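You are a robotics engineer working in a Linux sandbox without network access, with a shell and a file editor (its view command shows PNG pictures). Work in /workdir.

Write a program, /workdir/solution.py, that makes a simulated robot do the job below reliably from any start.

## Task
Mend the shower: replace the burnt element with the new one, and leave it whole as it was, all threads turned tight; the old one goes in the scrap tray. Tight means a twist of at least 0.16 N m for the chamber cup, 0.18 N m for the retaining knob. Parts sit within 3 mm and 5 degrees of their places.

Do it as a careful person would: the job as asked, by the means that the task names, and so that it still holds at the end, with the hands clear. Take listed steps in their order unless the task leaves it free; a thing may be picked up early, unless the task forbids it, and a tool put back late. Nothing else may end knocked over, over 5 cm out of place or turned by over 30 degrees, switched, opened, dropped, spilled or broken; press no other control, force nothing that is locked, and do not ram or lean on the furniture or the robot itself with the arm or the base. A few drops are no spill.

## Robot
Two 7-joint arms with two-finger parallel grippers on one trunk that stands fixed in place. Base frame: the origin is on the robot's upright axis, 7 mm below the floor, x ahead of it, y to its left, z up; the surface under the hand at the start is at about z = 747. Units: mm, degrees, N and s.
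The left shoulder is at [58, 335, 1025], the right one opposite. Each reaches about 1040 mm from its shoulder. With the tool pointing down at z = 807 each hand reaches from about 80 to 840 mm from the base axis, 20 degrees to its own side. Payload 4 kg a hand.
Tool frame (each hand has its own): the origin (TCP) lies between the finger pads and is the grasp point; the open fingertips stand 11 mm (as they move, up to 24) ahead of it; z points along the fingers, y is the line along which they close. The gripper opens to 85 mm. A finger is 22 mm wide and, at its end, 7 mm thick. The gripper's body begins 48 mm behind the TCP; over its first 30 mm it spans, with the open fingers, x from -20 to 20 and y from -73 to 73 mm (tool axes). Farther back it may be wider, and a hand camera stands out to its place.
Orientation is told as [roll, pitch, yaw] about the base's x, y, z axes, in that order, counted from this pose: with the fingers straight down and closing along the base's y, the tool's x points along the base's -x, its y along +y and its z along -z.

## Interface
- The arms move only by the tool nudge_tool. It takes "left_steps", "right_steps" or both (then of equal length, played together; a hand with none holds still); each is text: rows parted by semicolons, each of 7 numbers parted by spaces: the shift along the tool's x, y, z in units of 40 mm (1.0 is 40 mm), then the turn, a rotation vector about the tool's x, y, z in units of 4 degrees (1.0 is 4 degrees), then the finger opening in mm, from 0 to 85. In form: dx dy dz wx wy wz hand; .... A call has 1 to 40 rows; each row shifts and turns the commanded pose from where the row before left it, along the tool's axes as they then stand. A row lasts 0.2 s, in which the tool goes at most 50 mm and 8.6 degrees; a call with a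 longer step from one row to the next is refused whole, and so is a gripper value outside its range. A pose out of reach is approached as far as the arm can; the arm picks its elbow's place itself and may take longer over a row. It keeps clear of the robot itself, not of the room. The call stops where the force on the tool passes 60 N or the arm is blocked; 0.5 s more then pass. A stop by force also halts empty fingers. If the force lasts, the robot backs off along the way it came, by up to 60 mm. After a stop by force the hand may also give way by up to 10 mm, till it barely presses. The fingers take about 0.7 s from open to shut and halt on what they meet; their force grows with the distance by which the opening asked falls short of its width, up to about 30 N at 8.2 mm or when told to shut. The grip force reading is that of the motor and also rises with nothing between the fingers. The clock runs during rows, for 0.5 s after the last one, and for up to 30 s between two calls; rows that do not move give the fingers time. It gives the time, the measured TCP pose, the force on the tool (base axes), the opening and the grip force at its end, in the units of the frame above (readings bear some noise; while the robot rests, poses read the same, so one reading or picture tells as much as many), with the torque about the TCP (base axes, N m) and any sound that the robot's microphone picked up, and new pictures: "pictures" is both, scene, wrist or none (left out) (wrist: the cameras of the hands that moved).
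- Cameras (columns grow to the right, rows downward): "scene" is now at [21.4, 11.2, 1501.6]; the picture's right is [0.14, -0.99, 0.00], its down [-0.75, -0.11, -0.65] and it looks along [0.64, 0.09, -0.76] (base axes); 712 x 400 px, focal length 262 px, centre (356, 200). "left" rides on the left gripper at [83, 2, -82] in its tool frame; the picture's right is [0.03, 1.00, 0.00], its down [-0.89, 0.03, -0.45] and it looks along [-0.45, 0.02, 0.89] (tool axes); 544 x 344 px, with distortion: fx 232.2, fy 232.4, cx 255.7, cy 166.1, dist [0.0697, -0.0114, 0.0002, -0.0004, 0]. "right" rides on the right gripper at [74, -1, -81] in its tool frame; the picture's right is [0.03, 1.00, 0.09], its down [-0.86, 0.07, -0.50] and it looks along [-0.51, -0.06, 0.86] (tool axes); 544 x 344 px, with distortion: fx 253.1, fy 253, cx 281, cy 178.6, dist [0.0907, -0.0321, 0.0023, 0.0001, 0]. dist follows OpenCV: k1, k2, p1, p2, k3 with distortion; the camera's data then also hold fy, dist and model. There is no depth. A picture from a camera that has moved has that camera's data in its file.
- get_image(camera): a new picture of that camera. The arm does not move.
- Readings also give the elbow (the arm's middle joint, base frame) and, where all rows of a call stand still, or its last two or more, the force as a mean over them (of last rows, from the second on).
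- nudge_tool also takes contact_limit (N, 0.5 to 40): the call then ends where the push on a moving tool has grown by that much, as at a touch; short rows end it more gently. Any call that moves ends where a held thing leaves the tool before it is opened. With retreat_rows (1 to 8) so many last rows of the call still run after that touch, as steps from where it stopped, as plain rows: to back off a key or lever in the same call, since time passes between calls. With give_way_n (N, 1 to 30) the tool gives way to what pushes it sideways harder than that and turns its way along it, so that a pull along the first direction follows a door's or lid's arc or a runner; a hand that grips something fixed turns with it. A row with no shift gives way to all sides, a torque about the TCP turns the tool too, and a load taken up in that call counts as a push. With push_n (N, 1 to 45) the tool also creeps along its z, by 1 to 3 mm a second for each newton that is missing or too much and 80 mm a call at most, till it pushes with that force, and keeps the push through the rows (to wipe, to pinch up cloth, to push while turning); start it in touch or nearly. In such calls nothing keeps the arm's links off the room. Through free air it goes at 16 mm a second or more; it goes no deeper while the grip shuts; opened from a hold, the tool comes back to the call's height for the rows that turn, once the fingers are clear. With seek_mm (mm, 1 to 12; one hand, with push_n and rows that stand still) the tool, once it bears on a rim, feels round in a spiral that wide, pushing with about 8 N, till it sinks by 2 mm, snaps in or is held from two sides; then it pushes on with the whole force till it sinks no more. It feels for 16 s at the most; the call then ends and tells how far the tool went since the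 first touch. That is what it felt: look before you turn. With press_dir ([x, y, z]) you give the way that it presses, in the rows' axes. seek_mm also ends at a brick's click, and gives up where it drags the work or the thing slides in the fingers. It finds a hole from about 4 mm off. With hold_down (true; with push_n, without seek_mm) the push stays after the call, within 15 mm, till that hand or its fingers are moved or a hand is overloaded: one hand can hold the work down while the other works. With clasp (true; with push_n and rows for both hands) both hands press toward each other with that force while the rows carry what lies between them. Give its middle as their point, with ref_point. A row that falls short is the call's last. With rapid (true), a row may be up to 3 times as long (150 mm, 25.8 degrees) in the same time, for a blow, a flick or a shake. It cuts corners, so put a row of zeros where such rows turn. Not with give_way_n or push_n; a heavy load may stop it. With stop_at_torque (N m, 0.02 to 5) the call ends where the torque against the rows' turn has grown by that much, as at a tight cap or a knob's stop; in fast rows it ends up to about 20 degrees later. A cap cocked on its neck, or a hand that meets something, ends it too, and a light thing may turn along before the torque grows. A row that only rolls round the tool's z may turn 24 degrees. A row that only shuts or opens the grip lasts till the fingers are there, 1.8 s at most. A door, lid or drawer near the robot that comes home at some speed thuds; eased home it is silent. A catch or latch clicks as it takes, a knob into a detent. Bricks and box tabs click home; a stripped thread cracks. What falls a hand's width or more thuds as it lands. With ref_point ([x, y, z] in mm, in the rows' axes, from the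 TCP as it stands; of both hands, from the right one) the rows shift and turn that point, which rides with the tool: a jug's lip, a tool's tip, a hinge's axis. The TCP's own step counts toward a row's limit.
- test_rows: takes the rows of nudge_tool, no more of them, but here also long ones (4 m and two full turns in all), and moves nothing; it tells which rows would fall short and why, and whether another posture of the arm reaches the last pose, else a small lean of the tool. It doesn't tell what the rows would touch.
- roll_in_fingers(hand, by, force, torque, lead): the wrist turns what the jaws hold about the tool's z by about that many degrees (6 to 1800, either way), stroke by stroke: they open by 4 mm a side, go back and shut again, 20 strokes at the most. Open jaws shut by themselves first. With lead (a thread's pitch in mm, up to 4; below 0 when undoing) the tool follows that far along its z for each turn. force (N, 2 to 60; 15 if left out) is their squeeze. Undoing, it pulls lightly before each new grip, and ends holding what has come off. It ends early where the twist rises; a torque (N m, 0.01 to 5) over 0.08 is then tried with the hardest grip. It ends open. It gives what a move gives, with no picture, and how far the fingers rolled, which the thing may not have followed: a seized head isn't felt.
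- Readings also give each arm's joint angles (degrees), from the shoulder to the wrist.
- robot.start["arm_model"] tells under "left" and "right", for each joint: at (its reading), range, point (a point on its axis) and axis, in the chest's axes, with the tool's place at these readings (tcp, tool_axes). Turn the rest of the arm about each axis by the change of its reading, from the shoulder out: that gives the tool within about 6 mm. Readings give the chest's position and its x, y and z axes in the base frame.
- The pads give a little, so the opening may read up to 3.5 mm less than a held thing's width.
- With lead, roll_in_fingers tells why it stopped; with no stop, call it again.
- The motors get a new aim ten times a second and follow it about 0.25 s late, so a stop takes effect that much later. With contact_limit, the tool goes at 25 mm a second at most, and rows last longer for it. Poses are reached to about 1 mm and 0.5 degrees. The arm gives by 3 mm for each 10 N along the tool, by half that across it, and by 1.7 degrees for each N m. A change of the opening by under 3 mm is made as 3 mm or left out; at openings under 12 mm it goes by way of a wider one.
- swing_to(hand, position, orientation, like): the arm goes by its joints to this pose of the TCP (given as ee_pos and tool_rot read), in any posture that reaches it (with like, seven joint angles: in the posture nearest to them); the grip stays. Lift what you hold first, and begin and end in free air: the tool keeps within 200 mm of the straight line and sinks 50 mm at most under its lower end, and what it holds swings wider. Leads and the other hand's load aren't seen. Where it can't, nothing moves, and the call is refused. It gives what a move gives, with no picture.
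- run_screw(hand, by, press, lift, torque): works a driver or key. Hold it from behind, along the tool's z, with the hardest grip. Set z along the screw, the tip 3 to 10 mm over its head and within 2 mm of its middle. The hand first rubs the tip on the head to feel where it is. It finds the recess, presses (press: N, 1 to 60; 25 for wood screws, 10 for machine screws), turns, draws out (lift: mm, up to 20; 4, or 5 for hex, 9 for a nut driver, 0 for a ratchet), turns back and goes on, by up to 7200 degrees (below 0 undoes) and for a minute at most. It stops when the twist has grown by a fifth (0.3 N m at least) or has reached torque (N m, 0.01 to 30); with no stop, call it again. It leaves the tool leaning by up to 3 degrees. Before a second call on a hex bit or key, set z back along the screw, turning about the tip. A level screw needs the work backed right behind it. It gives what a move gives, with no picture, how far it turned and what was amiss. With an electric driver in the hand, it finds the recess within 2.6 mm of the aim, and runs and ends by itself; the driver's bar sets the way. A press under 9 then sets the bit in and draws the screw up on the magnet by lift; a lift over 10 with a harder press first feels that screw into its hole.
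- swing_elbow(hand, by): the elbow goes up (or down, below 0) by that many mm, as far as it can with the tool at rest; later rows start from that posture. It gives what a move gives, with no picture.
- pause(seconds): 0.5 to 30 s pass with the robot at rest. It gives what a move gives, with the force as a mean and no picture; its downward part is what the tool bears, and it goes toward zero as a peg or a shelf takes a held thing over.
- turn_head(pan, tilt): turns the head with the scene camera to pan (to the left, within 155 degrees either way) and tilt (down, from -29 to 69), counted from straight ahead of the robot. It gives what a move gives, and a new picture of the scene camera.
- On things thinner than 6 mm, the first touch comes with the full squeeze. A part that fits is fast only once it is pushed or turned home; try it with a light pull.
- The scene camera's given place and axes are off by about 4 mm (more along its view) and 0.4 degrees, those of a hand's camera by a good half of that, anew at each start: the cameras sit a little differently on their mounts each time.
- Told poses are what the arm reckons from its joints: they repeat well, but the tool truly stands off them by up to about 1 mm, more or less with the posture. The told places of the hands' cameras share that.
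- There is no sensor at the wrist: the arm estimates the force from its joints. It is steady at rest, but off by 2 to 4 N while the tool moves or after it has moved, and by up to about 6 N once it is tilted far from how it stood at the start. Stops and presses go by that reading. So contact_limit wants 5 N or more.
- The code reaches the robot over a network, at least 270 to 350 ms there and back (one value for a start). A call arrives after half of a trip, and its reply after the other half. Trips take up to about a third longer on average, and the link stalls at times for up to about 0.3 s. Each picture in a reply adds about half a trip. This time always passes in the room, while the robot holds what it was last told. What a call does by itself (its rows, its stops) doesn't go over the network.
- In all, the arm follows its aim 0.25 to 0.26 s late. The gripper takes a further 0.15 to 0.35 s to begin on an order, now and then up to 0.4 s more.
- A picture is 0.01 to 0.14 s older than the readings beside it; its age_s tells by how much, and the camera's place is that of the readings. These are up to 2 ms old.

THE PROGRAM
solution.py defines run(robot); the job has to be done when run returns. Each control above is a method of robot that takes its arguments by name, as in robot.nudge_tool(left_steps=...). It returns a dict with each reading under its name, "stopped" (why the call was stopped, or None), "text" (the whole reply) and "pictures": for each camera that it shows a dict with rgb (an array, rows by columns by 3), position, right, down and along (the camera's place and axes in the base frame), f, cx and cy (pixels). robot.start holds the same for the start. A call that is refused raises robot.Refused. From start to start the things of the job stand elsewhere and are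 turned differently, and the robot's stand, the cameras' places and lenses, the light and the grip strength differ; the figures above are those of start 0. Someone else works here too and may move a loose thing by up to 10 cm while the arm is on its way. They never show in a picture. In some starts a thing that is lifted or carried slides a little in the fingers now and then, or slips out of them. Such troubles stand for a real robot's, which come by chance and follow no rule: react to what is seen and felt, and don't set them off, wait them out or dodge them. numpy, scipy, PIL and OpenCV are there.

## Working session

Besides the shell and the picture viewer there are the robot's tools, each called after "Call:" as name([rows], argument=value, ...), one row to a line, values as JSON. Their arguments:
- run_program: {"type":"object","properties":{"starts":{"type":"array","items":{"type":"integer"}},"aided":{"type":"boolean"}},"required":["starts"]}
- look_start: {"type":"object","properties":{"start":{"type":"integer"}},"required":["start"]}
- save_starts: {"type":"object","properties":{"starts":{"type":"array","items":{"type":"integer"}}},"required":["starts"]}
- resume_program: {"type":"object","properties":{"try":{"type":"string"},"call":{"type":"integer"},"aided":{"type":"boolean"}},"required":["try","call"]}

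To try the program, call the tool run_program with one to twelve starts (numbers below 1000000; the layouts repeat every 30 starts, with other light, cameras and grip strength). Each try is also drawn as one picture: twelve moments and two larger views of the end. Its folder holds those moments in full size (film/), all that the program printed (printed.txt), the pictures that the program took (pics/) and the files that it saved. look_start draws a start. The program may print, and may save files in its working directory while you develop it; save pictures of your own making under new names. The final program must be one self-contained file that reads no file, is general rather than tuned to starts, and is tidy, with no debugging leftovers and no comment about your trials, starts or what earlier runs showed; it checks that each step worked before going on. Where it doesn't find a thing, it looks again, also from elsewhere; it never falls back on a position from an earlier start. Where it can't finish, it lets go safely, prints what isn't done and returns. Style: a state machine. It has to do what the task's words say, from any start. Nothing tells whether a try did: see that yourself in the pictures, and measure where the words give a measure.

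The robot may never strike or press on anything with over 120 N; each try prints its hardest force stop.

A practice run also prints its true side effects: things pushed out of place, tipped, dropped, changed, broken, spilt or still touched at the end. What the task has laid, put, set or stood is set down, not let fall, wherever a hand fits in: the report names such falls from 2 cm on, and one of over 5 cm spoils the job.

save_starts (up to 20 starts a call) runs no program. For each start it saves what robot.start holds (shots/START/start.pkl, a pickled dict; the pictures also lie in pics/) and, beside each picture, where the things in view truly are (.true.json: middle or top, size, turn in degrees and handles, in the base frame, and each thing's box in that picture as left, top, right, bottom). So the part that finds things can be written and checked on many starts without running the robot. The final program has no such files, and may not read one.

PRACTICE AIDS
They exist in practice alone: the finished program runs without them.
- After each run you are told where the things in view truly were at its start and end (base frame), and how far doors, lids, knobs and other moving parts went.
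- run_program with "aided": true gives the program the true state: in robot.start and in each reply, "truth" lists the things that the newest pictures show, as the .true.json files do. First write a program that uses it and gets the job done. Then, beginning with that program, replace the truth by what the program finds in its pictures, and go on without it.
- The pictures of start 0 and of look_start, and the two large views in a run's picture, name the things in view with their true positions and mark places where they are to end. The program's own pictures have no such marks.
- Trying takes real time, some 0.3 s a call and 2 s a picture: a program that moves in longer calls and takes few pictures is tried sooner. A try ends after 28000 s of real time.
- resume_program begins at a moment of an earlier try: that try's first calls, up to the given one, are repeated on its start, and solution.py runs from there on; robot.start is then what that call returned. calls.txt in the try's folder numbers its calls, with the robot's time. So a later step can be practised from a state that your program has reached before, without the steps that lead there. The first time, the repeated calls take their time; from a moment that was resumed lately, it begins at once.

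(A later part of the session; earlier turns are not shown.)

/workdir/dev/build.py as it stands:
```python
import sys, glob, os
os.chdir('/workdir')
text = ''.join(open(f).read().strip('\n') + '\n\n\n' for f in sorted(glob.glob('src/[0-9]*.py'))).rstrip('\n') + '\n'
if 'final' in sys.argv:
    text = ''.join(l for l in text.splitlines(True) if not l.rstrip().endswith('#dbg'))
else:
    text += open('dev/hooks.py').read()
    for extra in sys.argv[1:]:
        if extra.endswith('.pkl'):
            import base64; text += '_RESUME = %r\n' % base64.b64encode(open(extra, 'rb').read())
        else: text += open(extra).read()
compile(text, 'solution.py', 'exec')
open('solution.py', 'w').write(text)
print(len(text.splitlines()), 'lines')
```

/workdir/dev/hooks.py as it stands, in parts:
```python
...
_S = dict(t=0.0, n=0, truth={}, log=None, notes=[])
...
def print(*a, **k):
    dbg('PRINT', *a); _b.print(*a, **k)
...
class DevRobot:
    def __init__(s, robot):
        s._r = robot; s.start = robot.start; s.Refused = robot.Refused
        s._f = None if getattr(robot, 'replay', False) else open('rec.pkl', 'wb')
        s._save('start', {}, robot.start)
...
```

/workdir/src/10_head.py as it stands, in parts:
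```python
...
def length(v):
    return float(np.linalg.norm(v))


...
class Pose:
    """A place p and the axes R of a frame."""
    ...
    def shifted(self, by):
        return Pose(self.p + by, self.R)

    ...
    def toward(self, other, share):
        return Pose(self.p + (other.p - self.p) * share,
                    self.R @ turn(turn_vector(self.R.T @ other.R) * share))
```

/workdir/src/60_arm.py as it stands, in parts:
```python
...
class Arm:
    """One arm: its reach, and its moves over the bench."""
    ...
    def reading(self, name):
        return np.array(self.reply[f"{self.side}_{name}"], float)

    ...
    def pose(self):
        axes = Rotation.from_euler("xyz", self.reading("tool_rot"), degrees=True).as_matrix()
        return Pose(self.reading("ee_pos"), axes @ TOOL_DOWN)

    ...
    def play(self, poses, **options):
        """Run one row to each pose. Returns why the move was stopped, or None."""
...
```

```bash
cd /workdir && dev/l 019_start2 233 241 | grep -v track| cut -c1-230; dev/l 019_start4 349 366 | grep -v -e track -e twist| cut -c1-230;  dev/l 019_start4 438 444 | grep -v -e track -e twist| cut -c1-230; dev/l 019_start1 139 146 | grep -v track| cut -c1-230
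```

```text
[233 577]   . nudge r 2  p [624.1, 41.1, 881.0] r [0.0, 0.0, -146.6] F [0.5, -0.4, -0.7] Tz -0.06 w 28.7 33.6 j [20, 68, -57, 37, 51, 90, -17] 
[234 580]   . nudge r 13 {'contact_limit': 6.0} p [624.4, 40.9, 860.2] r [0.0, 0.0, -146.6] F [0.2, -1.1, 0.5] Tz 0.16 w 28.7 33.9 j [20, 69, -56, 39, 51, 87, -18] CONTACT
[234 580] offer new element over 0.1 foot off [ 0.6  -0.45  0.  ] 
[235 584]   . nudge r 15 {'contact_limit': 21.0} p [623.7, 41.3, 858.9] r [0.2, 0.5, -146.6] F [-5.8, -5.4, 16.5] Tz 0.23 w 28.7 33.3 j [19, 69, -56, 40, 51, 86, -19]  heard: snap
[235 584] pushed over -1.2 snap
[236 586]   . nudge r 1  p [623.7, 41.2, 858.8] r [0.2, 0.5, -146.7] F [0.3, -1.2, -0.2] Tz 0.19 w 49.3 0.1 j [19, 69, -56, 41, 51, 86, -19] 
[237 588]   . nudge r 3  p [623.8, 40.9, 881.8] r [-0.1, 0.2, -146.6] F [-0.1, -0.6, -0.6] Tz -0.05 w 49.3 0.1 j [20, 68, -56, 37, 50, 89, -17] 
[238 590]   . nudge r 1  p [624.7, 40.4, 884.6] r [0.0, 0.2, -146.7] F [0.5, -1.3, 5.0] Tz -0.1 w 0.0 24.2 j [20, 68, -56, 37, 50, 90, -17] 
[239 591]   . nudge r 3  p [623.3, 40.6, 900.4] r [-0.1, 0.1, -146.6] F [-0.3, 1.1, -0.5] Tz -0.09 w 0.0 27.1 j [21, 67, -56, 35, 49, 91, -16] stopped in row 3 (right hand): the held thing left the tool; the commanded pose is now 
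[239 591] PRINT fit_new_element: the right arm stopped in row 3 (right hand): the held thing left the tool; the commanded pose is now the measured one
[240 592]   . nudge r 1  p [623.2, 40.7, 900.3] r [-0.1, 0.1, -146.6] F [-0.3, 1.3, -0.4] Tz -0.07 w 19.9 0.0 j [21, 67, -56, 35, 49, 91, -16] 
[241 594]   . nudge r 3  p [622.9, 40.2, 935.7] r [-0.1, 0.1, -146.6] F [-0.4, 0.7, -0.3] Tz -0.1 w 19.9 0.1 j [23, 65, -55, 30, 48, 96, -14] 
[241 594] STATE fit_new_element
[349 793]   . nudge r 26 {'stop_at_torque': 0.35} p [648.2, -61.3, 860.8] r [0.1, -0.1, -171.1] F [2.3, 1.9, 0.2] Tz -0.21 w 48.1 16.7 j [15, 58, -27, 51, 24, 75, -27] TORQUE
[349 793] screw True z 0.8 roll 16 -0.21 [2.3 1.9 0.2]
[350 794]   . nudge r 1  p [648.2, -61.4, 860.8] r [0.1, -0.1, -171.0] F [1.7, 1.8, 0.2] Tz -0.24 w 48.1 18.2 j [15, 58, -27, 51, 24, 75, -27] 
[351 795]   . nudge r 1  p [648.3, -61.3, 860.8] r [0.1, -0.1, -170.5] F [1.9, 1.8, 0.2] Tz 0.01 w 62.4 0.1 j [15, 58, -27, 51, 24, 75, -27] 
[352 799]   . nudge r 8  p [648.0, -61.7, 860.8] r [-0.1, 0.0, -4.5] F [1.2, 1.0, -1.5] Tz 0.14 w 62.4 0.1 j [6, 66, -58, 50, 51, 84, 128] 
[353 800]   . nudge r 1  p [647.9, -61.3, 860.7] r [-0.1, 0.0, -4.8] F [1.3, 0.7, -1.6] Tz 0.1 w 62.4 0.0 j [7, 66, -58, 50, 51, 84, 128] 
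[354 802]   . nudge r 1  p [647.9, -61.3, 860.9] r [-0.1, 0.0, -4.8] F [1.3, 0.8, -1.5] Tz 0.08 w 48.3 31.8 j [7, 66, -58, 50, 51, 84, 128] 
[355 803]   . nudge r 1  p [647.9, -61.3, 860.9] r [-0.1, 0.0, -6.1] F [1.9, 2.3, -1.9] Tz 0.22 w 48.3 32.1 j [7, 66, -58, 50, 51, 84, 126] 
[356 804]   . nudge r 1  p [647.9, -61.3, 860.9] r [-0.1, 0.0, -8.2] F [1.5, 0.2, -1.9] Tz 0.35 w 48.3 31.8 j [7, 66, -57, 50, 51, 83, 124] 
[357 805]   . nudge r 1  p [647.9, -61.3, 860.9] r [-0.1, 0.0, -10.3] F [1.6, 2.1, -1.7] Tz 0.2 w 48.3 31.9 j [7, 66, -57, 50, 50, 83, 122] 
[358 806]   . nudge r 1  p [647.7, -61.1, 861.0] r [-0.1, 0.0, -11.3] F [1.7, 1.4, -1.2] Tz 0.89 w 48.3 31.6 j [7, 66, -57, 50, 50, 83, 121] 
[359 807]   . nudge r 1  p [647.8, -61.1, 861.1] r [-0.1, 0.0, -12.9] F [0.7, 1.8, -0.9] Tz -0.15 w 68.5 0.1 j [7, 66, -56, 50, 50, 83, 120] 
[360 808]   . nudge r 3  p [647.2, -60.7, 895.9] r [-0.1, 0.0, -12.9] F [2.6, 0.4, -1.6] Tz -0.13 w 68.5 0.0 j [8, 63, -57, 47, 48, 87, 121] 
[361 810]   . nudge r 1  p [647.3, -61.1, 895.4] r [-0.2, 0.0, -12.9] F [2.6, 0.0, -1.5] Tz -0.11 w 7.1 32.2 j [8, 63, -57, 47, 48, 87, 121] 
[362 812]   . nudge r 3  p [645.0, -61.1, 895.7] r [-0.6, 1.8, -12.6] F [2.8, 2.2, 0.4] Tz 0.07 w 7.1 31.7 j [8, 64, -56, 45, 47, 89, 123] stopped in row 3 (right hand): the arm was blocked; the commanded pose is now the measured 
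[362 812] PRINT close_shower: the right arm stopped in row 3 (right hand): the arm was blocked; the commanded pose is now the measured one
[363 814]   . nudge r 1  p [644.1, -61.1, 895.8] r [-0.6, 1.8, -12.7] F [3.3, 1.2, -0.1] Tz 0.1 w 26.9 0.0 j [8, 64, -56, 45, 47, 89, 123]  stops so far: 1
[364 815]   . nudge r 3  p [644.5, -60.7, 931.6] r [-0.6, 1.7, -12.6] F [0.2, 0.6, -2.1] Tz -0.11 w 26.9 0.0 j [10, 62, -56, 40, 46, 93, 125]  stops so far: 1
[364 815] STATE close_shower
[365 818]   . nudge r 12  p [647.7, -61.8, 941.0] r [-0.3, -0.1, -75.6] F [1.6, -0.6, -0.9] Tz -0.09 w 26.9 0.0 j [11, 59, -47, 41, 39, 90, 64]  stops so far: 1
[366 818]   . get_image {'camera': 'right'}
[438 993]   . nudge r 1  p [643.7, -61.0, 861.9] r [-0.2, 0.2, -10.9] F [1.3, 2.4, -0.7] Tz 0.74 w 47.2 29.7 j [5, 68, -65, 51, 57, 86, 119]  stops so far: 1
[439 995]   . nudge r 1  p [644.1, -61.2, 862.0] r [-0.2, 0.2, -12.4] F [2.0, 2.3, -0.5] Tz -0.02 w 67.6 0.1 j [5, 68, -65, 51, 57, 86, 118]  stops so far: 1
[440 996]   . nudge r 3  p [643.9, -60.7, 897.5] r [-0.2, 0.2, -12.4] F [2.1, 0.8, -2.1] Tz -0.11 w 67.6 0.1 j [6, 66, -65, 48, 56, 90, 119]  stops so far: 1
[441 998]   . nudge r 1  p [644.1, -60.9, 897.3] r [-0.2, 0.2, -12.5] F [2.1, 1.4, -2.0] Tz -0.14 w 7.1 31.7 j [6, 66, -65, 48, 56, 90, 119]  stops so far: 1
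[442 1000]   . nudge r 3  p [642.5, -61.3, 897.4] r [-0.8, 2.0, -12.4] F [7.3, 4.3, -19.9] Tz 0.08 w 7.1 32.0 j [7, 66, -65, 45, 55, 92, 121]  stops so far: 1
[442 1000] PRINT close_shower: the right arm fell short of its aim
[443 1001]   . nudge r 1  p [641.7, -61.4, 897.7] r [-0.7, 1.9, -12.3] F [1.4, 1.3, -1.8] Tz 0.01 w 27.3 0.0 j [7, 66, -64, 45, 54, 92, 121]  stops so far: 1
[444 1003]   . nudge r 3  p [643.3, -60.4, 962.3] r [-0.3, 0.0, -12.8] F [1.1, 2.5, -2.8] Tz 0.05 w 27.3 0.0 j [9, 62, -64, 40, 53, 97, 123]  stops so far: 1
[444 1003] PRINT freeing the right hand: the right arm fell short of its aim
[444 1003] STATE close_shower
[139 339]   . nudge r 13 {'contact_limit': 6.0} p [680.7, -54.4, 861.9] r [-0.1, 0.2, -156.0] F [0.6, 0.3, 0.9] Tz 0.07 w 30.4 25.9 j [15, 64, -32, 38, 29, 82, -11] CONTACT
[139 339] offer new element over 0.6 foot off [-0.1   0.73  0.  ] 
[140 343]   . nudge r 15 {'contact_limit': 21.0} p [681.9, -54.4, 861.6] r [-0.1, 0.8, -156.1] F [-3.1, -0.7, 15.8] Tz 0.08 w 30.4 26.1 j [15, 64, -32, 39, 29, 81, -11] 
[140 343] pushed over 0.3 
[141 345]   . nudge r 1  p [681.0, -54.8, 860.6] r [0.0, 0.8, -156.1] F [-1.0, 0.4, -0.2] Tz 0.09 w 51.2 0.2 j [15, 64, -32, 40, 29, 81, -11]  heard: snap
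[142 346]   . nudge r 3  p [680.3, -54.4, 883.4] r [0.2, 0.1, -156.1] F [1.4, 1.0, -2.0] Tz 0.0 w 51.2 0.0 j [16, 63, -32, 36, 28, 85, -10] 
[143 348]   . nudge r 1  p [679.7, -52.4, 886.1] r [0.0, 0.2, -156.1] F [1.2, 1.5, 1.5] Tz 0.07 w 0.0 16.4 j [16, 63, -32, 36, 28, 85, -10] 
[144 350]   . nudge r 3  p [680.9, -54.9, 902.1] r [0.0, -0.2, -156.1] F [1.4, 2.4, -3.0] Tz 0.04 w 0.0 16.3 j [16, 63, -32, 32, 28, 89, -9] 
[145 354]   . nudge r 22 {'contact_limit': 12} p [681.1, -55.3, 885.9] r [0.0, -0.2, -156.2] F [0.9, -1.0, 0.2] Tz 0.04 w 0.0 16.7 j [16, 64, -31, 34, 28, 86, -9] CONTACT
[146 355]   . nudge r 1  p [680.3, -55.3, 901.2] r [0.0, -0.2, -156.1] F [-0.9, 0.2, 0.5] Tz -0.07 w 0.0 16.3 j [16, 63, -31, 33, 28, 88, -9] 
```

```bash
cd /workdir && for s in 1 2 4 6; do echo == $s; dev/l 019_start$s | grep -e ' hold ' -e ' base ' -e set_down | cut -c1-170 | head -24; done; dev/l 019_start6 | sed -n '11,24p' | cut -c1-200
```

```text
== 1
[45 116] base new element T: off(tool) [-0.53  0.75  0.76] tilt 86/85
[47 120] hold new element slid 18.7 sup 0.66 [ -3.8   -0.14   9.41 -10.14   0.53  15.74] T: off(tool) [-1.55  1.21 -0.5 ] tilt 1/0
[49 125] set_down new element dz 0.7
[81 212] base knob T: off(tool) [-0.33  0.22 -2.16] tilt 0/0
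[84 216] base cover T: off(tool) [ 0.18  0.29 -2.16] tilt 0/0
[86 221] hold cover slid 1.6 sup 0.83 [-0.8   0.29 -1.38 -0.84  0.04 -1.38] T: off(tool) [-0.91 -0.13 -2.16] tilt 0/0
[88 226] set_down cover dz -1.0
[104 264] base burnt element T: off(tool) [ 0.42  0.71 -0.78] tilt 0/0
[109 274] hold burnt element slid 3.6 sup 0.72 [-1.51  0.27  3.23 -1.57  0.26  3.22] T: off(tool) [-0.47  0.27 -0.22] tilt 4/4
[111 279] set_down burnt element dz 1.1
[134 328] base new element T: off(tool) [ 0.76  0.01 -1.13] tilt 0/0
[136 332] hold new element slid 8.8 sup 0.74 [-4.69 -0.59 -6.42  7.3   0.57 -4.9 ] T: off(tool) [ 0.26  0.31 -1.43] tilt 0/0
[165 390] base cover T: off(tool) [ 0.5   0.31 -0.56] tilt 0/0
[167 396] hold cover slid 0.8 sup 0.84 [-0.06  0.17 -0.42 -0.63  0.12 -0.42] T: off(tool) [-0.46  0.92 -0.56] tilt 0/0
== 2
[42 104] base new element T: off(tool) [-1.03  0.93  0.58] tilt 86/85
[44 109] hold new element slid 5.0 sup 0.72 [-1.44  0.97 -1.12 -1.6  -0.16  4.77] T: off(tool) [-0.77  1.13 -0.1 ] tilt 91/90
[46 113] set_down new element dz -0.1
[58 144] base new element T: off(tool) [-0.83  0.64 -0.33] tilt 86/85
[60 149] hold new element slid 2.0 sup 0.73 [-1.99 -0.21  0.36 -1.27 -0.33 -0.23] T: off(tool) [-1.05  0.11  0.44] tilt 1/0
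[62 153] set_down new element dz -0.9
[130 340] base knob T: off(tool) [ 0.63  0.15 -2.7 ] tilt 0/0
[134 349] hold knob slid 2.1 sup 0.83 [-1.92  0.06 -0.82 -0.89 -0.1  -0.81] T: off(tool) [ 0.12  0.36 -3.4 ] tilt 0/0
[136 354] set_down knob dz -3.6
[147 377] base plate T: off(tool) [ 0.61 -0.69 -0.82] tilt 0/0
[150 388] hold plate slid 1.6 sup 1.01 [ 0.22 -0.43 -1.49  0.28 -0.5  -1.49] T: off(tool) [-0.05 -0.12 -0.62] tilt 0/0
[152 392] set_down plate dz -2.1
[179 463] base cup T: off(tool) [-0.14 -0.19  0.01] tilt 0/0
[182 471] hold cup slid 2.8 sup 0.75 [-0.25 -0.18  0.67 -2.44 -1.19  0.7 ] T: off(tool) [-0.27 -0.05 -0.59] tilt 0/0
[184 476] set_down cup dz -1.0
[199 501] base burnt element T: off(tool) [ 0.06  0.05 -1.21] tilt 0/0
[204 515] hold burnt element slid 2.2 sup 0.76 [-0.13 -0.04  1.08  1.86  0.48  1.13] T: off(tool) [0.75 0.37 0.59] tilt 0/0
[206 519] set_down burnt element dz -1.4
[229 570] base new element T: off(tool) [ 0.21  0.03 -0.79] tilt 1/0
[231 574] hold new element slid 1.5 sup 0.75 [-1.38  0.12  0.69 -1.25 -0.05  0.69] T: off(tool) [ 0.15  0.39 -1.79] tilt 1/0
[256 631] base new element T: off(tool) [ 0.19  0.35 -1.77] tilt 0/0
[273 669] base new element T: off(tool) [ 0.35  0.27 -1.38] tilt 0/0
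[290 707] base new element T: off(tool) [-0.69 -0.6  -1.45] tilt 0/0
[311 748] base new element T: off(tool) [-0.17  0.3   0.4 ] tilt 105/103
== 4
[42 100] base new element T: off(tool) [ 0.36 -0.03  0.19] tilt 86/85
[44 103] hold new element slid 2.9 sup 0.74 [-0.9   0.99 -0.31  0.11 -0.22  2.94] T: off(tool) [ 0.55 -0.31  0.63] tilt 91/90
[46 107] set_down new element dz 0.4
[58 129] base new element T: off(tool) [-0.72 -0.85  0.37] tilt 86/85
[60 133] hold new element slid 7.5 sup 0.72 [-2.53  0.39  5.55 -3.43  0.45  6.64] T: off(tool) [ 0.36 -0.99  0.33] tilt 1/0
[62 138] set_down new element dz -0.2
[129 308] base knob T: off(tool) [-0.93  0.68 -4.75] tilt 0/0
[133 317] hold knob slid 4.3 sup 1.04 [-2.99 -0.09  0.18 -4.21 -0.63  0.21] T: off(tool) [-1.67  0.28 -3.75] tilt 1/0
[135 322] set_down knob dz -4.3
[146 345] base plate T: off(tool) [ 0.01  0.31 -0.06] tilt 0/0
[149 355] hold plate slid 2.3 sup 1.00 [-1.49 -0.61  1.48 -1.61 -0.65  1.48] T: off(tool) [ 0.28 -0.38  0.25] tilt 0/0
[151 359] set_down plate dz -1.1
[178 430] base cup T: off(tool) [-0.63  1.25  2.01] tilt 0/0
[181 438] hold cup slid 5.4 sup 0.86 [ 0.06  0.43  4.81 -2.31 -0.23  4.85] T: off(tool) [-0.53  0.69  2.51] tilt 0/0
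[183 442] set_down cup dz 1.7
[199 476] base burnt element T: off(tool) [-0.89  0.33 -1.3 ] tilt 0/0
[204 489] hold burnt element slid 3.2 sup 0.79 [-2.58  0.31  1.95 -2.24  0.34  1.96] T: off(tool) [ 0.21  0.12 -0.65] tilt 8/8
[206 493] set_down burnt element dz -0.0
[229 544] base new element T: off(tool) [ 0.17  0.14 -0.04] tilt 0/0
[231 547] hold new element slid 3.3 sup 0.85 [-2.73  1.02  1.66 -2.65  0.03  1.67] T: off(tool) [-0.84  0.09 -1.14] tilt 0/0
[261 605] base new element T: off(tool) [ 0.93 -0.2  -1.19] tilt 0/0
[278 638] base new element T: off(tool) [ 0.86  0.2  -1.18] tilt 1/0
[281 643] hold new element slid 10.7 sup 0.64 [-10.39  -2.36   0.46   1.17  -0.53   2.04] T: off(tool) [ 1.05 -0.32 -1.78] tilt 1/0
[283 647] set_down new element dz -1.2
== 6
[49 114] base new element T: off(tool) [ 0.25  0.67 -0.96] tilt 86/85
[51 116] hold new element slid 1.9 sup 0.76 [-0.37  1.17 -0.88  0.43  1.18 -1.47] T: off(tool) [-0.27 -0.26 -1.51] tilt 91/90
[53 121] set_down new element dz -1.0
[65 144] base new element T: off(tool) [ 0.95 -0.28 -0.67] tilt 86/85
[67 148] hold new element slid 5.3 sup 0.71 [-1.35 -0.21  3.43 -2.68  0.15  4.58] T: off(tool) [-0.21  0.38 -0.9 ] tilt 1/0
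[69 153] set_down new element dz 0.1
[129 313] base knob T: off(tool) [-0.25 -0.62  0.79] tilt 1/0
[133 322] hold knob slid 8.2 sup 0.72 [ 4.5  -1.69 -6.58  4.87  1.8  -6.35] T: off(tool) [ 0.16 -1.35  1.79] tilt 1/0
[135 326] set_down knob dz 1.1
[146 350] base plate T: off(tool) [ 0.06 -0.19 -0.39] tilt 0/0
[149 360] hold plate slid 0.8 sup 1.00 [-0.11  0.8  -0.05 -0.07  0.74 -0.05] T: off(tool) [-0.37  0.62  0.12] tilt 0/0
[151 364] set_down plate dz -1.0
[178 432] base cup T: off(tool) [-1.03  0.29  1.52] tilt 0/0
[181 440] hold cup slid 4.8 sup 0.77 [-0.15 -0.15  3.79 -2.88 -0.01  3.84] T: off(tool) [-0.61 -0.78  2.71] tilt 0/0
[183 444] set_down cup dz 1.5
[199 481] base burnt element T: off(tool) [-0.29 -0.38 -1.09] tilt 0/0
[204 490] hold burnt element slid 1.1 sup 0.66 [-0.62 -0.13  0.22  0.74  0.71  0.46] T: off(tool) [-0.36 -0.23 -0.39] tilt 0/0
[206 494] set_down burnt element dz -0.7
[229 541] base new element T: off(tool) [-0.7   0.58 -1.23] tilt 0/0
[231 545] hold new element slid 1.2 sup 0.80 [-1.14  0.35  0.18 -0.71  0.65  0.19] T: off(tool) [-0.89  0.22 -1.73] tilt 0/0
[255 595] base new element T: off(tool) [-0.03 -0.41 -1.73] tilt 0/0
[272 630] base new element T: off(tool) [-0.14 -0.43 -1.89] tilt 0/0
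[289 661] base new element T: off(tool) [-0.12 -0.33 -1.96] tilt 0/0
[306 693] base new element T: off(tool) [-0.08 -0.24 -1.97] tilt 0/0
[37 93]    free fit [ 572.02 -210.69  744.77] [-0.21  0.97 -0.09] sup 0.53
[37 93] measure new element [ 572.8  -212.14  746.38] [-0.16  0.98  0.09] sup 0.60 [0.42, 0.28] T:[575.0, -214.0, 753.0] yaw -170.0 tilt 86 z [734.0, 772.0] size 28.0
[37 93] PRINT stand_new_element: the new element lies where it can't be gripped
[39 96] STATE stand_new_element
[44 104]    free fit [ 575.96 -214.53  752.92] [-0.2   0.98  0.04] sup 0.75
[44 104] measure new element [ 575.61 -214.3   752.11] [-0.19  0.98  0.09] sup 0.72 [0.39, 0.37] T:[575.0, -214.0, 753.0] yaw -170.0 tilt 86 z [734.0, 772.0] size 28.0
[44 104] turn_up width 43 tool axis [-0.02  0.09 -1.  ] x [ 0.98  0.19 -0.  ] goal [-0.19  0.98  0.  ] [ 9. 47.  0. 88. -8. 45.  7.]
[48 114] shut new element w-width 0.8 off [-0.16 -0.   26.92]
[49 114] base new element T: off(tool) [ 0.25  0.67 -0.96] tilt 86/85
[51 116] hold new element slid 1.9 sup 0.76 [-0.37  1.17 -0.88  0.43  1.18 -1.47] T: off(tool) [-0.27 -0.26 -1.51] tilt 91/90
[53 121] set_down new element dz -1.0
[60 133]    free fit [ 654.6  -271.04  763.99] [-0.18  0.98  0.06] sup 0.79
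[60 133] measure new element [ 654.55 -270.88  763.86] [-0.18  0.98  0.09] sup 0.78 [0.46, 0.49] T:[655.0, -271.0, 765.0] yaw -170.0 tilt 86 z [746.0, 783.0] size 28.0
[60 133] turn_up width 28 tool axis [ 0.13 -0.7  -0.71] x [ 0.13 -0.7   0.71] goal [0. 0. 1.] [  29.   66.    0.   64.   44.   74. -130.]
```

```bash
cd /workdir && dev/l 019_start2 198 200 | cut -c1-200;  dev/l 019_start2 255 258 | cut -c1-200; dev/l 019_start2 291 293 | cut -c1-200; dev/l 019_start4 279 279| cut -c1-200;  grep -h -i "pop" runs/01[89]*/log.txt | grep nudge | cut -c1-200; dev/l 019_start4 363 414 | grep -e see_sh -e unscrew -e shut -e measure | cut -c1-200; dev/l 019_start4 445 520 | grep -e see_sh -e unscrew -e shut -e measure -e offer| cut -c1-200
```

```text
[198 501]   . nudge l 1  p [622.4, 40.4, 858.3] r [0.1, 0.1, 152.9] F [-0.6, -0.3, 1.7] Tz 0.0 w 28.0 33.8 j [44, 57, 42, 58, -36, 76, 19] 
[198 501] shut burnt element w-width -1.2 off [ 0.62 -0.57 21.52]
[199 501]   . get_image {'camera': 'left'}
[199 501] base burnt element T: off(tool) [ 0.06  0.05 -1.21] tilt 0/0
[200 504]   . nudge l 6 {'contact_limit': 12.0} p [623.1, 40.1, 875.5] r [0.1, 0.1, 152.9] F [-0.7, 0.8, 0.1] Tz -0.08 w 28.0 34.1 j [44, 56, 42, 56, -35, 78, 18]  heard: pop
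[255 631]   . nudge l 1  p [623.4, 40.3, 857.7] r [0.3, 0.0, 152.9] F [-1.7, -1.0, 1.0] Tz 0.15 w 28.7 33.6 j [12, 60, -41, 56, 36, 76, -18] 
[255 631] shut new element w-width -0.5 off [-0.41  0.05 21.47]
[256 631]   . get_image {'camera': 'left'}
[256 631] base new element T: off(tool) [ 0.19  0.35 -1.77] tilt 0/0
[257 633]   . nudge l 7 {'contact_limit': 12.0} p [623.4, 40.4, 857.6] r [0.0, 0.0, 152.9] F [-0.2, 0.2, 1.3] Tz 0.11 w 28.7 33.7 j [12, 60, -41, 56, 36, 76, -18] CONTACT
[257 633] PRINT fit_new_element: the part does not come off the shower with a light pull
[258 635]   . nudge l 1  p [623.5, 41.1, 857.6] r [0.1, 0.0, 152.9] F [0.6, 2.0, 1.0] Tz 0.03 w 49.3 0.0 j [12, 59, -41, 56, 36, 75, -18] 
[291 709]   . nudge l 7 {'contact_limit': 12.0} p [625.8, 40.9, 866.9] r [0.0, 0.4, 152.7] F [-0.8, -1.1, 8.8] Tz -0.02 w 28.7 33.5 j [43, 57, 41, 57, -34, 76, 19] CONTACT heard: pop
[291 709] PRINT fit_new_element: the part does not come off the shower with a light pull
[292 711]   . nudge l 1  p [626.2, 40.9, 867.0] r [0.0, 0.5, 152.7] F [-0.6, -1.4, 0.0] Tz 0.02 w 49.3 0.0 j [43, 57, 40, 57, -34, 76, 18] 
[293 713]   . nudge l 3  p [623.8, 41.0, 894.8] r [0.2, 0.1, 152.7] F [-1.4, 0.2, 0.3] Tz -0.09 w 49.3 0.0 j [42, 55, 40, 55, -33, 80, 17] 
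[293 713]    track [ 0.49  0.88 -7.1 ] [-0.22  0.   -0.06]
[293 713] STATE fit_new_element
[279 640]   . nudge r 6 {'contact_limit': 12.0} p [647.8, -62.1, 868.4] r [0.2, 0.0, -155.4] F [1.4, 1.1, -3.5] Tz 0.15 w 27.9 33.0 j [12, 59, -36, 51, 32, 78, -15] 
[173 450]   . nudge l 7 {'contact_limit': 12.0} p [660.7, 42.6, 886.4] r [-0.1, 0.1, 154.8] F [-1.8, 1.6, 0.8] Tz 0.17 w 29.2 29.9 j [33, 58, 25, 43, -21, 82, 8]  heard: pop
[194 477]   . nudge l 6 {'contact_limit': 12.0} p [649.4, -61.3, 869.4] r [-0.1, 2.5, 146.2] F [-0.5, 0.5, -1.8] Tz -0.15 w 27.9 31.8 j [28, 66, -24, 29, 22, 84, -6]  heard: pop
[105 267]   . nudge l 6 {'contact_limit': 12.0} p [679.9, -54.4, 876.9] r [0.2, 7.0, 148.4] F [-0.1, -0.6, 0.6] Tz 0.02 w 30.4 26.3 j [38, 65, 30, 31, -28, 80, 8]  heard: pop
[200 504]   . nudge l 6 {'contact_limit': 12.0} p [623.1, 40.1, 875.5] r [0.1, 0.1, 152.9] F [-0.7, 0.8, 0.1] Tz -0.08 w 28.0 34.1 j [44, 56, 42, 56, -35, 78, 18]  heard: pop
[291 709]   . nudge l 7 {'contact_limit': 12.0} p [625.8, 40.9, 866.9] r [0.0, 0.4, 152.7] F [-0.8, -1.1, 8.8] Tz -0.02 w 28.7 33.5 j [43, 57, 41, 57, -34, 76, 19] CONTACT heard: pop
[198 476]   . nudge l 1  p [650.4, -60.5, 850.5] r [0.1, 2.7, 146.2] F [-1.8, -1.5, 1.1] Tz -0.06 w 27.9 31.8 j [28, 67, -24, 32, 22, 81, -6]  heard: pop
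[262 607]   . nudge r 7 {'contact_limit': 12.0} p [648.6, -61.3, 854.1] r [0.1, 0.0, -155.7] F [2.4, 2.2, -0.6] Tz -0.04 w 27.9 31.8 j [13, 60, -34, 52, 30, 76, -15] CONTACT heard: pop
[200 483]   . nudge l 6 {'contact_limit': 12.0} p [695.4, -49.3, 870.0] r [-0.1, 8.6, 149.0] F [1.8, -0.3, 1.3] Tz 0.23 w 27.3 34.3 j [26, 66, -22, 30, 21, 77, -6]  heard: pop
[368 822] see_shower [-2.73  0.    0.95] sup 1.00 holes 0 T:[667.0, -62.0, 787.0] yaw -93.0 tilt 0 z [749.0, 825.0] size 147.0
[372 833] shut cup w-width 0.3 off [-0.69 -1.5  12.15]
[374 840] unscrew h 3.0 rise 0.0
[381 858] unscrew h 4.9 rise 0.0
[388 878] unscrew h 7.5 rise 8.2
[401 907] measure cup [ 608.22 -281.89  787.27] [0. 0. 1.] sup 1.00 [0.67, 0.6] T:[609.0, -282.0, 787.0] yaw -5.0 tilt 0 z [749.0, 826.0] size 49.0
[405 917] shut cup w-width 0.3 off [-0.73  0.18 11.53]
[409 923] shut cup w-width 0.3 off [-0.4  -0.29 11.53]
[448 1010] see_shower [-1.97 -0.46  0.6 ] sup 1.00 holes 0 T:[665.0, -62.0, 787.0] yaw -91.0 tilt 0 z [749.0, 825.0] size 147.0
[452 1020] shut cup w-width 0.3 off [-0.42 -1.29 11.25]
[454 1028] unscrew h 1.5 rise 0.0
[461 1046] unscrew h 4.0 rise 0.0
[468 1065] unscrew h 6.3 rise 8.5
[481 1094] measure cup [ 609.   -282.61  786.77] [0. 0. 1.] sup 0.94 [0.73, 0.64] T:[610.0, -282.0, 787.0] yaw -83.0 tilt 0 z [749.0, 826.0] size 49.0
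[485 1104] shut cup w-width 0.9 off [-0.37  0.53 12.73]
[489 1111] shut cup w-width 0.9 off [-0.33 -0.32 12.73]
[495 1127] offer cup over 10.2 foot off [0.57 0.12 0.  ] snap
[497 1130] offer cup over 10.4 foot off [-0.73  1.12  0.  ] snap
[499 1133] offer cup over 10.3 foot off [ 0.27 -0.89  0.  ] snap
[501 1136] offer cup over 10.3 foot off [1.47 1.51 0.  ] snap
[503 1140] offer cup over 4.7 foot off [-0.97  0.04  0.  ] snap
```

```bash
cd /workdir && dev/l 019_start4 520 700 | grep -e see_sh -e unscrew -e shut -e measure -e offer -e heard -e ' hold ' -e PRINT| cut -c1-200
```

```text
[527 1198] PRINT The cup took a twist of 0.56 N m.
[531 1204] PRINT close_shower: the right arm fell short of its aim
[533 1207] PRINT freeing the right hand: the right arm fell short of its aim
[537 1214] see_shower [-2.34 -0.82  1.43] sup 1.00 holes 0 T:[662.0, -63.0, 787.0] yaw -90.0 tilt 0 z [749.0, 825.0] size 147.0
[541 1225] shut cup w-width 0.5 off [ 0.27 -1.23 11.55]
[543 1232] unscrew h 2.0 rise 0.0
[550 1251] unscrew h 3.9 rise 0.0
[557 1269] unscrew h 6.3 rise 8.4
[561 1277] hold cup slid 3.7 sup 0.84 [ 0.34 -1.16 -0.01  3.37 -1.4   0.05] T: off(tool) [ 0.18 -0.47 -1.19] tilt 0/0
[570 1298] measure cup [ 607.4  -282.17  787.37] [0. 0. 1.] sup 0.94 [0.72, 0.65] T:[608.0, -282.0, 787.0] yaw -164.0 tilt 0 z [749.0, 826.0] size 49.0
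[574 1308] shut cup w-width -0.1 off [ 0.39  0.92 11.34]
[578 1314] shut cup w-width -0.1 off [-0.36  0.14 10.94]
[581 1321] hold cup slid 3.7 sup 0.85 [-1.16  0.25  2.08 -3.06 -0.14  2.11] T: off(tool) [-1.92 -0.12 -0.03] tilt 0/0
[584 1330] offer cup over 10.7 foot off [0.35 0.81 0.  ] snap
[586 1333] offer cup over 10.5 foot off [0.56 0.72 0.  ] snap
[588 1336] offer cup over 10.4 foot off [ 0.25 -0.97  0.  ] snap
[590 1339] offer cup over 10.5 foot off [1.43 1.64 0.  ] snap
[592 1342] offer cup over 10.6 foot off [-1.8 -0.2  0. ] snap
[594 1345] offer cup over 10.7 foot off [ 2.2 -1.1  0. ] snap
[596 1348] offer cup over 10.6 foot off [-0.4  2.6  0. ] snap
[598 1351] offer cup over 10.7 foot off [-0.73 -2.36  0.  ] snap
[600 1354] offer cup over 10.2 foot off [2.66 0.35 0.  ] snap
[602 1357] offer cup over 10.6 foot off [-2.69  0.81  0.  ] snap
[604 1360] offer cup over 10.4 foot off [ 1.9  -2.31  0.  ] snap
[606 1363] offer cup over 10.5 foot off [1.31 2.71 0.  ] snap
[608 1366] offer cup over 10.5 foot off [-2.3 -0.9  0. ] snap
[610 1369] offer cup over 10.3 foot off [ 3.22 -0.49  0.  ] snap
[611 1370] PRINT close_shower: the cup does not find its way in
[613 1374] hold cup slid 0.8 sup 0.76 [-0.48 -0.44  0.45  0.71  0.02  0.46] T: off(tool) [-1.26 -0.36 -0.84] tilt 1/0
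[623 1391] see_shower [ 0.07 -0.1   1.02] sup 1.01 holes 0 T:[662.0, -62.0, 787.0] yaw -90.0 tilt 0 z [749.0, 825.0] size 147.0
[628 1400] measure cup [ 609.71 -282.23  787.58] [0. 0. 1.] sup 0.98 [0.69, 0.57] T:[610.0, -282.0, 787.0] yaw -7.0 tilt 0 z [749.0, 826.0] size 49.0
[632 1410] shut cup w-width -0.1 off [-0.19  0.47 10.82]
[636 1416] shut cup w-width -0.1 off [ 0.23 -0.36 10.32]
[639 1424] hold cup slid 4.6 sup 0.87 [-2.02 -0.    2.57 -3.83 -0.17  2.59] T: off(tool) [-2.02  0.06 -0.12] tilt 0/0
[642 1432] offer cup over 11.1 foot off [0.36 0.19 0.  ] snap
[644 1435] offer cup over 10.8 foot off [-0.64 -0.01  0.  ] snap
[646 1439] offer cup over 11.2 foot off [ 0.61 -2.04  0.  ] snap
[648 1442] offer cup over 10.7 foot off [1.24 1.34 0.  ] snap
[650 1444] offer cup over 9.8 foot off [-1.78 -0.47  0.  ] snap
[652 1448] offer cup over 10.9 foot off [ 2.12 -1.27  0.  ] snap
[654 1450] offer cup over 10.7 foot off [-0.76  2.44  0.  ] snap
[656 1453] offer cup over 11.0 foot off [-1.38 -2.17  0.  ] snap
[658 1456] offer cup over 10.8 foot off [2.72 1.03 0.  ] snap
[660 1459] offer cup over 11.1 foot off [-2.43  1.48  0.  ] snap
[662 1462] offer cup over 10.7 foot off [ 1.17 -2.02  0.  ] snap
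[664 1465] offer cup over 10.8 foot off [1.24 2.54 0.  ] snap
[666 1468] offer cup over 10.9 foot off [-2.57 -1.75  0.  ] snap
[668 1471] offer cup over 10.8 foot off [ 3.33 -0.55  0.  ] snap
[669 1472] PRINT close_shower: the cup does not find its way in
[671 1476] hold cup slid 4.9 sup 0.78 [-0.87 -0.35  2.96 -3.77 -0.47  3.02] T: off(tool) [-2.14  0.28  0.78] tilt 0/0
[678 1492] PRINT Not done: leave the shower closed and tight
```

```bash
cd /workdir && dev/l 019_start1 168 171 | cut -c1-180; cat > dev/x1.py <<'E'

def run(robot):
    robot = DevRobot(robot)
    a = Arm.__new__(Arm); a.robot, a.side, a.reply, a.load, a.heard, a.opening = robot, 'right', robot.start, None, '', 0
    a.aim = a.pose; top = a.pose
    def mv(p, **k):
        n = 1 + int(length(p.p - a.aim.p) / (2 if k else 10))
        return a.play([a.aim.toward(p, (i + 1) / n) for i in range(n)], **k)
    for off, seek, push in [((2, 0), 4, 8), ((-1.5, 2), 4, 8), ((0, -3.5), 5, 8), ((1, 1), 3, 5), ((-3, -1), 5, 10)]:
        t = top.shifted([*off, 0]); mv(t); mv(t.shifted(-Z * 70), contact_limit=6); a.aim = a.pose
        p0 = a.pose.p; t0 = _S['t']
        r = robot.nudge_tool(right_steps='0 0 0 0 0 0 0', push_n=push, seek_mm=seek); a.reply = r; a.aim = a.pose
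        print(off, seek, p0 - top.p, a.pose.p - top.p, '%.1f s' % (_S['t'] - t0), r['right_ft_force'], 'STOPPED', r['stopped'], [l for l in r['text'].split('\n') if not l.startswith(('left_', 'right_', 'time_s', 'chest', 'head'))])
        mv(a.pose); print('  still', a.pose.p - top.p, a.reading('ft_force'))
        mv(a.pose.shifted(Z * 10), contact_limit=10); print('  up', a.pose.p - a.aim.p, a.reply['stopped'])
        if 'first' not in _S: _S['first'] = 1; top = Pose([*top.p[:2], a.pose.p[2]], top.R)
    t = top.shifted([3, 0, 0]); mv(t); mv(t.shifted(-Z * 20), contact_limit=6); a.aim = a.pose
    p = a.aim.shifted(-Z * 14)
    a.play([a.aim.toward(p, (i + 1) / 15) for i in range(15)], contact_limit=21); print(a.reply['text'])
    mv(a.aim); print('  still', a.pose.p - top.p, a.reading('ft_force'))
E
sed -i "s/getattr(robot, 'replay', False)/'replay' in type(robot).__dict__/" dev/hooks.py; python3 dev/build.py dev/x1.py
```

```text
[168 398]   . nudge r 3  p [680.1, -56.1, 958.6] r [0.1, 0.2, -6.1] F [0.6, 0.4, -1.5] Tz 0.09 w 34.4 25.8 j [22, 61, -7, 22, 6, 97, 149] 
[168 398]    track [-0.16 -0.88  0.22] [ 0.01  0.1  -0.01]
[169 400]   . nudge r 2  p [680.2, -55.8, 960.1] r [0.1, 0.3, -6.1] F [1.4, 0.4, -2.4] Tz 0.07 w 34.4 25.5 j [22, 61, -7, 22, 6, 98, 149] 
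[169 400]    track [-0.06 -0.58 -0.5 ] [ 0.02  0.2  -0.01]
[170 406]   . nudge r 31 {'contact_limit': 6.0} p [680.6, -54.9, 909.7] r [0.0, 0.3, -6.1] F [0.4, -0.7, -0.7] Tz -0.03 w 34.4 25.9 j [22, 61, -7, 32, 6, 88, 148] CONTACT
[170 406] offer cover over 6.9 foot off [0.01 0.19 0.  ] snap
[171 407]   . nudge r 1  p [680.6, -54.9, 909.7] r [0.0, 0.3, -6.1] F [1.2, -0.2, -0.1] Tz -0.04 w 34.4 25.7 j [22, 61, -7, 32, 6, 88, 148] 
1606 lines
```

Call:
resume_program(try="019_start1", call=169, aided=true)

```text
start 1: the program ran to its end; ended at 471 s after 29 calls; force stops 0; side effects: shower knob is still touched; picture: runs/020_start1/film.png
truly, at the start (base frame, mm): spray plate middle [681.0, -55.0, 852.0], turned -110.0 degrees; new element middle [642.0, -158.0, 760.0], turned -162.0 degrees; retaining knob middle [681.0, -55.0, 889.0], turned -110.0 degrees; scrap tray top [803.0, 196.0, 750.0], turned 70.0 degrees
truly, at the end (base frame, mm): spray plate middle [686.0, -55.0, 865.0], turned 168.0 degrees; new element middle [681.0, -54.0, 838.0], turned 155.0 degrees; retaining knob middle [686.0, -55.0, 902.0], turned 168.0 degrees; burnt element middle [801.0, 196.0, 775.0], turned -36.0 degrees; scrap tray top [803.0, 196.0, 750.0], turned 70.0 degrees; clamped shower body middle [702.0, -62.0, 788.0], turned -110.0 degrees; shower work board middle [839.0, -51.0, 740.0], turned -92.0 degrees; shower leaflet middle [1001.0, -58.0, 878.0], turned -92.0 degrees; scrap tray middle [803.0, 196.0, 757.0], turned 70.0 degrees
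  0.7 -10.6] [-0.4  1.2 -0.1]
  up [0.3 0.  0.5] None
(0, -3.5) 5 [ 0.4 -3.8 -4.3] [  0.5   0.8 -10.7] 5.3 s [0.4, 1.1, -0.5] STOPPED stopped in row 1 (right hand): it sank and bears again, or is held from two sides; the commanded pose is now the measured one ["right joints allow a turn about the tool's z of: [340.0, -30.0]", 'the right tool went since the first touch: [-0.1, 4.4, -6.4]', 'stopped in row 1 (right hand): it sank and bears again, or is held from two sides; the commanded pose is now the measured one']
  still [  0.5   0.8 -10.7] [ 0.8  0.8 -0.9]
  up [ 0.2 -0.1  0.4] None
(1, 1) 3 [ 1.3  0.6 -4.3] [  0.1   0.8 -11. ] 4.8 s [1.6, -1.4, -1.4] STOPPED stopped in row 1 (right hand): it sank and bears again, or is held from two sides; the commanded pose is now the measured one ["right joints allow a turn about the tool's z of: [340.0, -30.0]", 'the right tool went since the first touch: [-1.3, 0.3, -6.3]', 'stopped in row 1 (right hand): it sank and bears again, or is held from two sides; the commanded pose is now the measured one']
  still [  0.1   0.8 -11. ] [ 1.5 -0.8 -1.7]
  up [ 0.4  0.5 -0.4] None
(-3, -1) 5 [-2.7 -0.6 -4.4] [ -0.3   1.  -10.9] 5.8 s [2.9, 0.6, -0.5] STOPPED stopped in row 1 (right hand): it sank and bears again, or is held from two sides; the commanded pose is now the measured one ["right joints allow a turn about the tool's z of: [340.0, -30.0]", 'the right tool went since the first touch: [2.4, 1.7, -6.6]', 'stopped in row 1 (right hand): it sank and bears again, or is held from two sides; the commanded pose is now the measured one']
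  still [ -0.3   1.1 -10.9] [ 2.4  0.6 -1. ]
  up [0.5 0.3 0.3] None
time_s: 469.9
left_ee_pos: [419.1, 419.3, 1030.4]
left_tool_rot: [0.3, -0.1, -165.9]
left_ft_force: [0.7, 0.6, 0.8]
left_ft_torque: [-0.19, 0.1, 0.07]
left_gripper_width: 50.8
left_finger_force: 0.1
left_joint angles: [22.2, 11.5, 44.7, 99.7, -8.7, 72.4, 10.5]
left_elbow: [144.0, 303.1, 1435.9]
right_ee_pos: [684.7, -55.2, 914.8]
right_tool_rot: [0.2, -0.1, -6.2]
right_ft_force: [0.8, 2.1, 13.5]
right_ft_torque: [-0.47, 0.25, 0.09]
right_gripper_width: 34.4
right_finger_force: 25.8
right_joint angles: [21.5, 61.2, -8.9, 30.0, 7.7, 88.8, 147.8]
right_elbow: [405.0, -200.1, 1227.9]
right joints allow a turn about the tool's z of: [340.0, -30.0]
chest position: [-0.4, 0.0, 1024.9]
chest axes: [[1.0, 0.0, 0.0003], [0.0, 1.0, -0.0001], [-0.0003, 0.0001, 1.0]]
head pan, tilt: [-0.1, 52.0]
  still [ 4.9  0.6 -5.1] [ 0.8  1.9 13.5]
```

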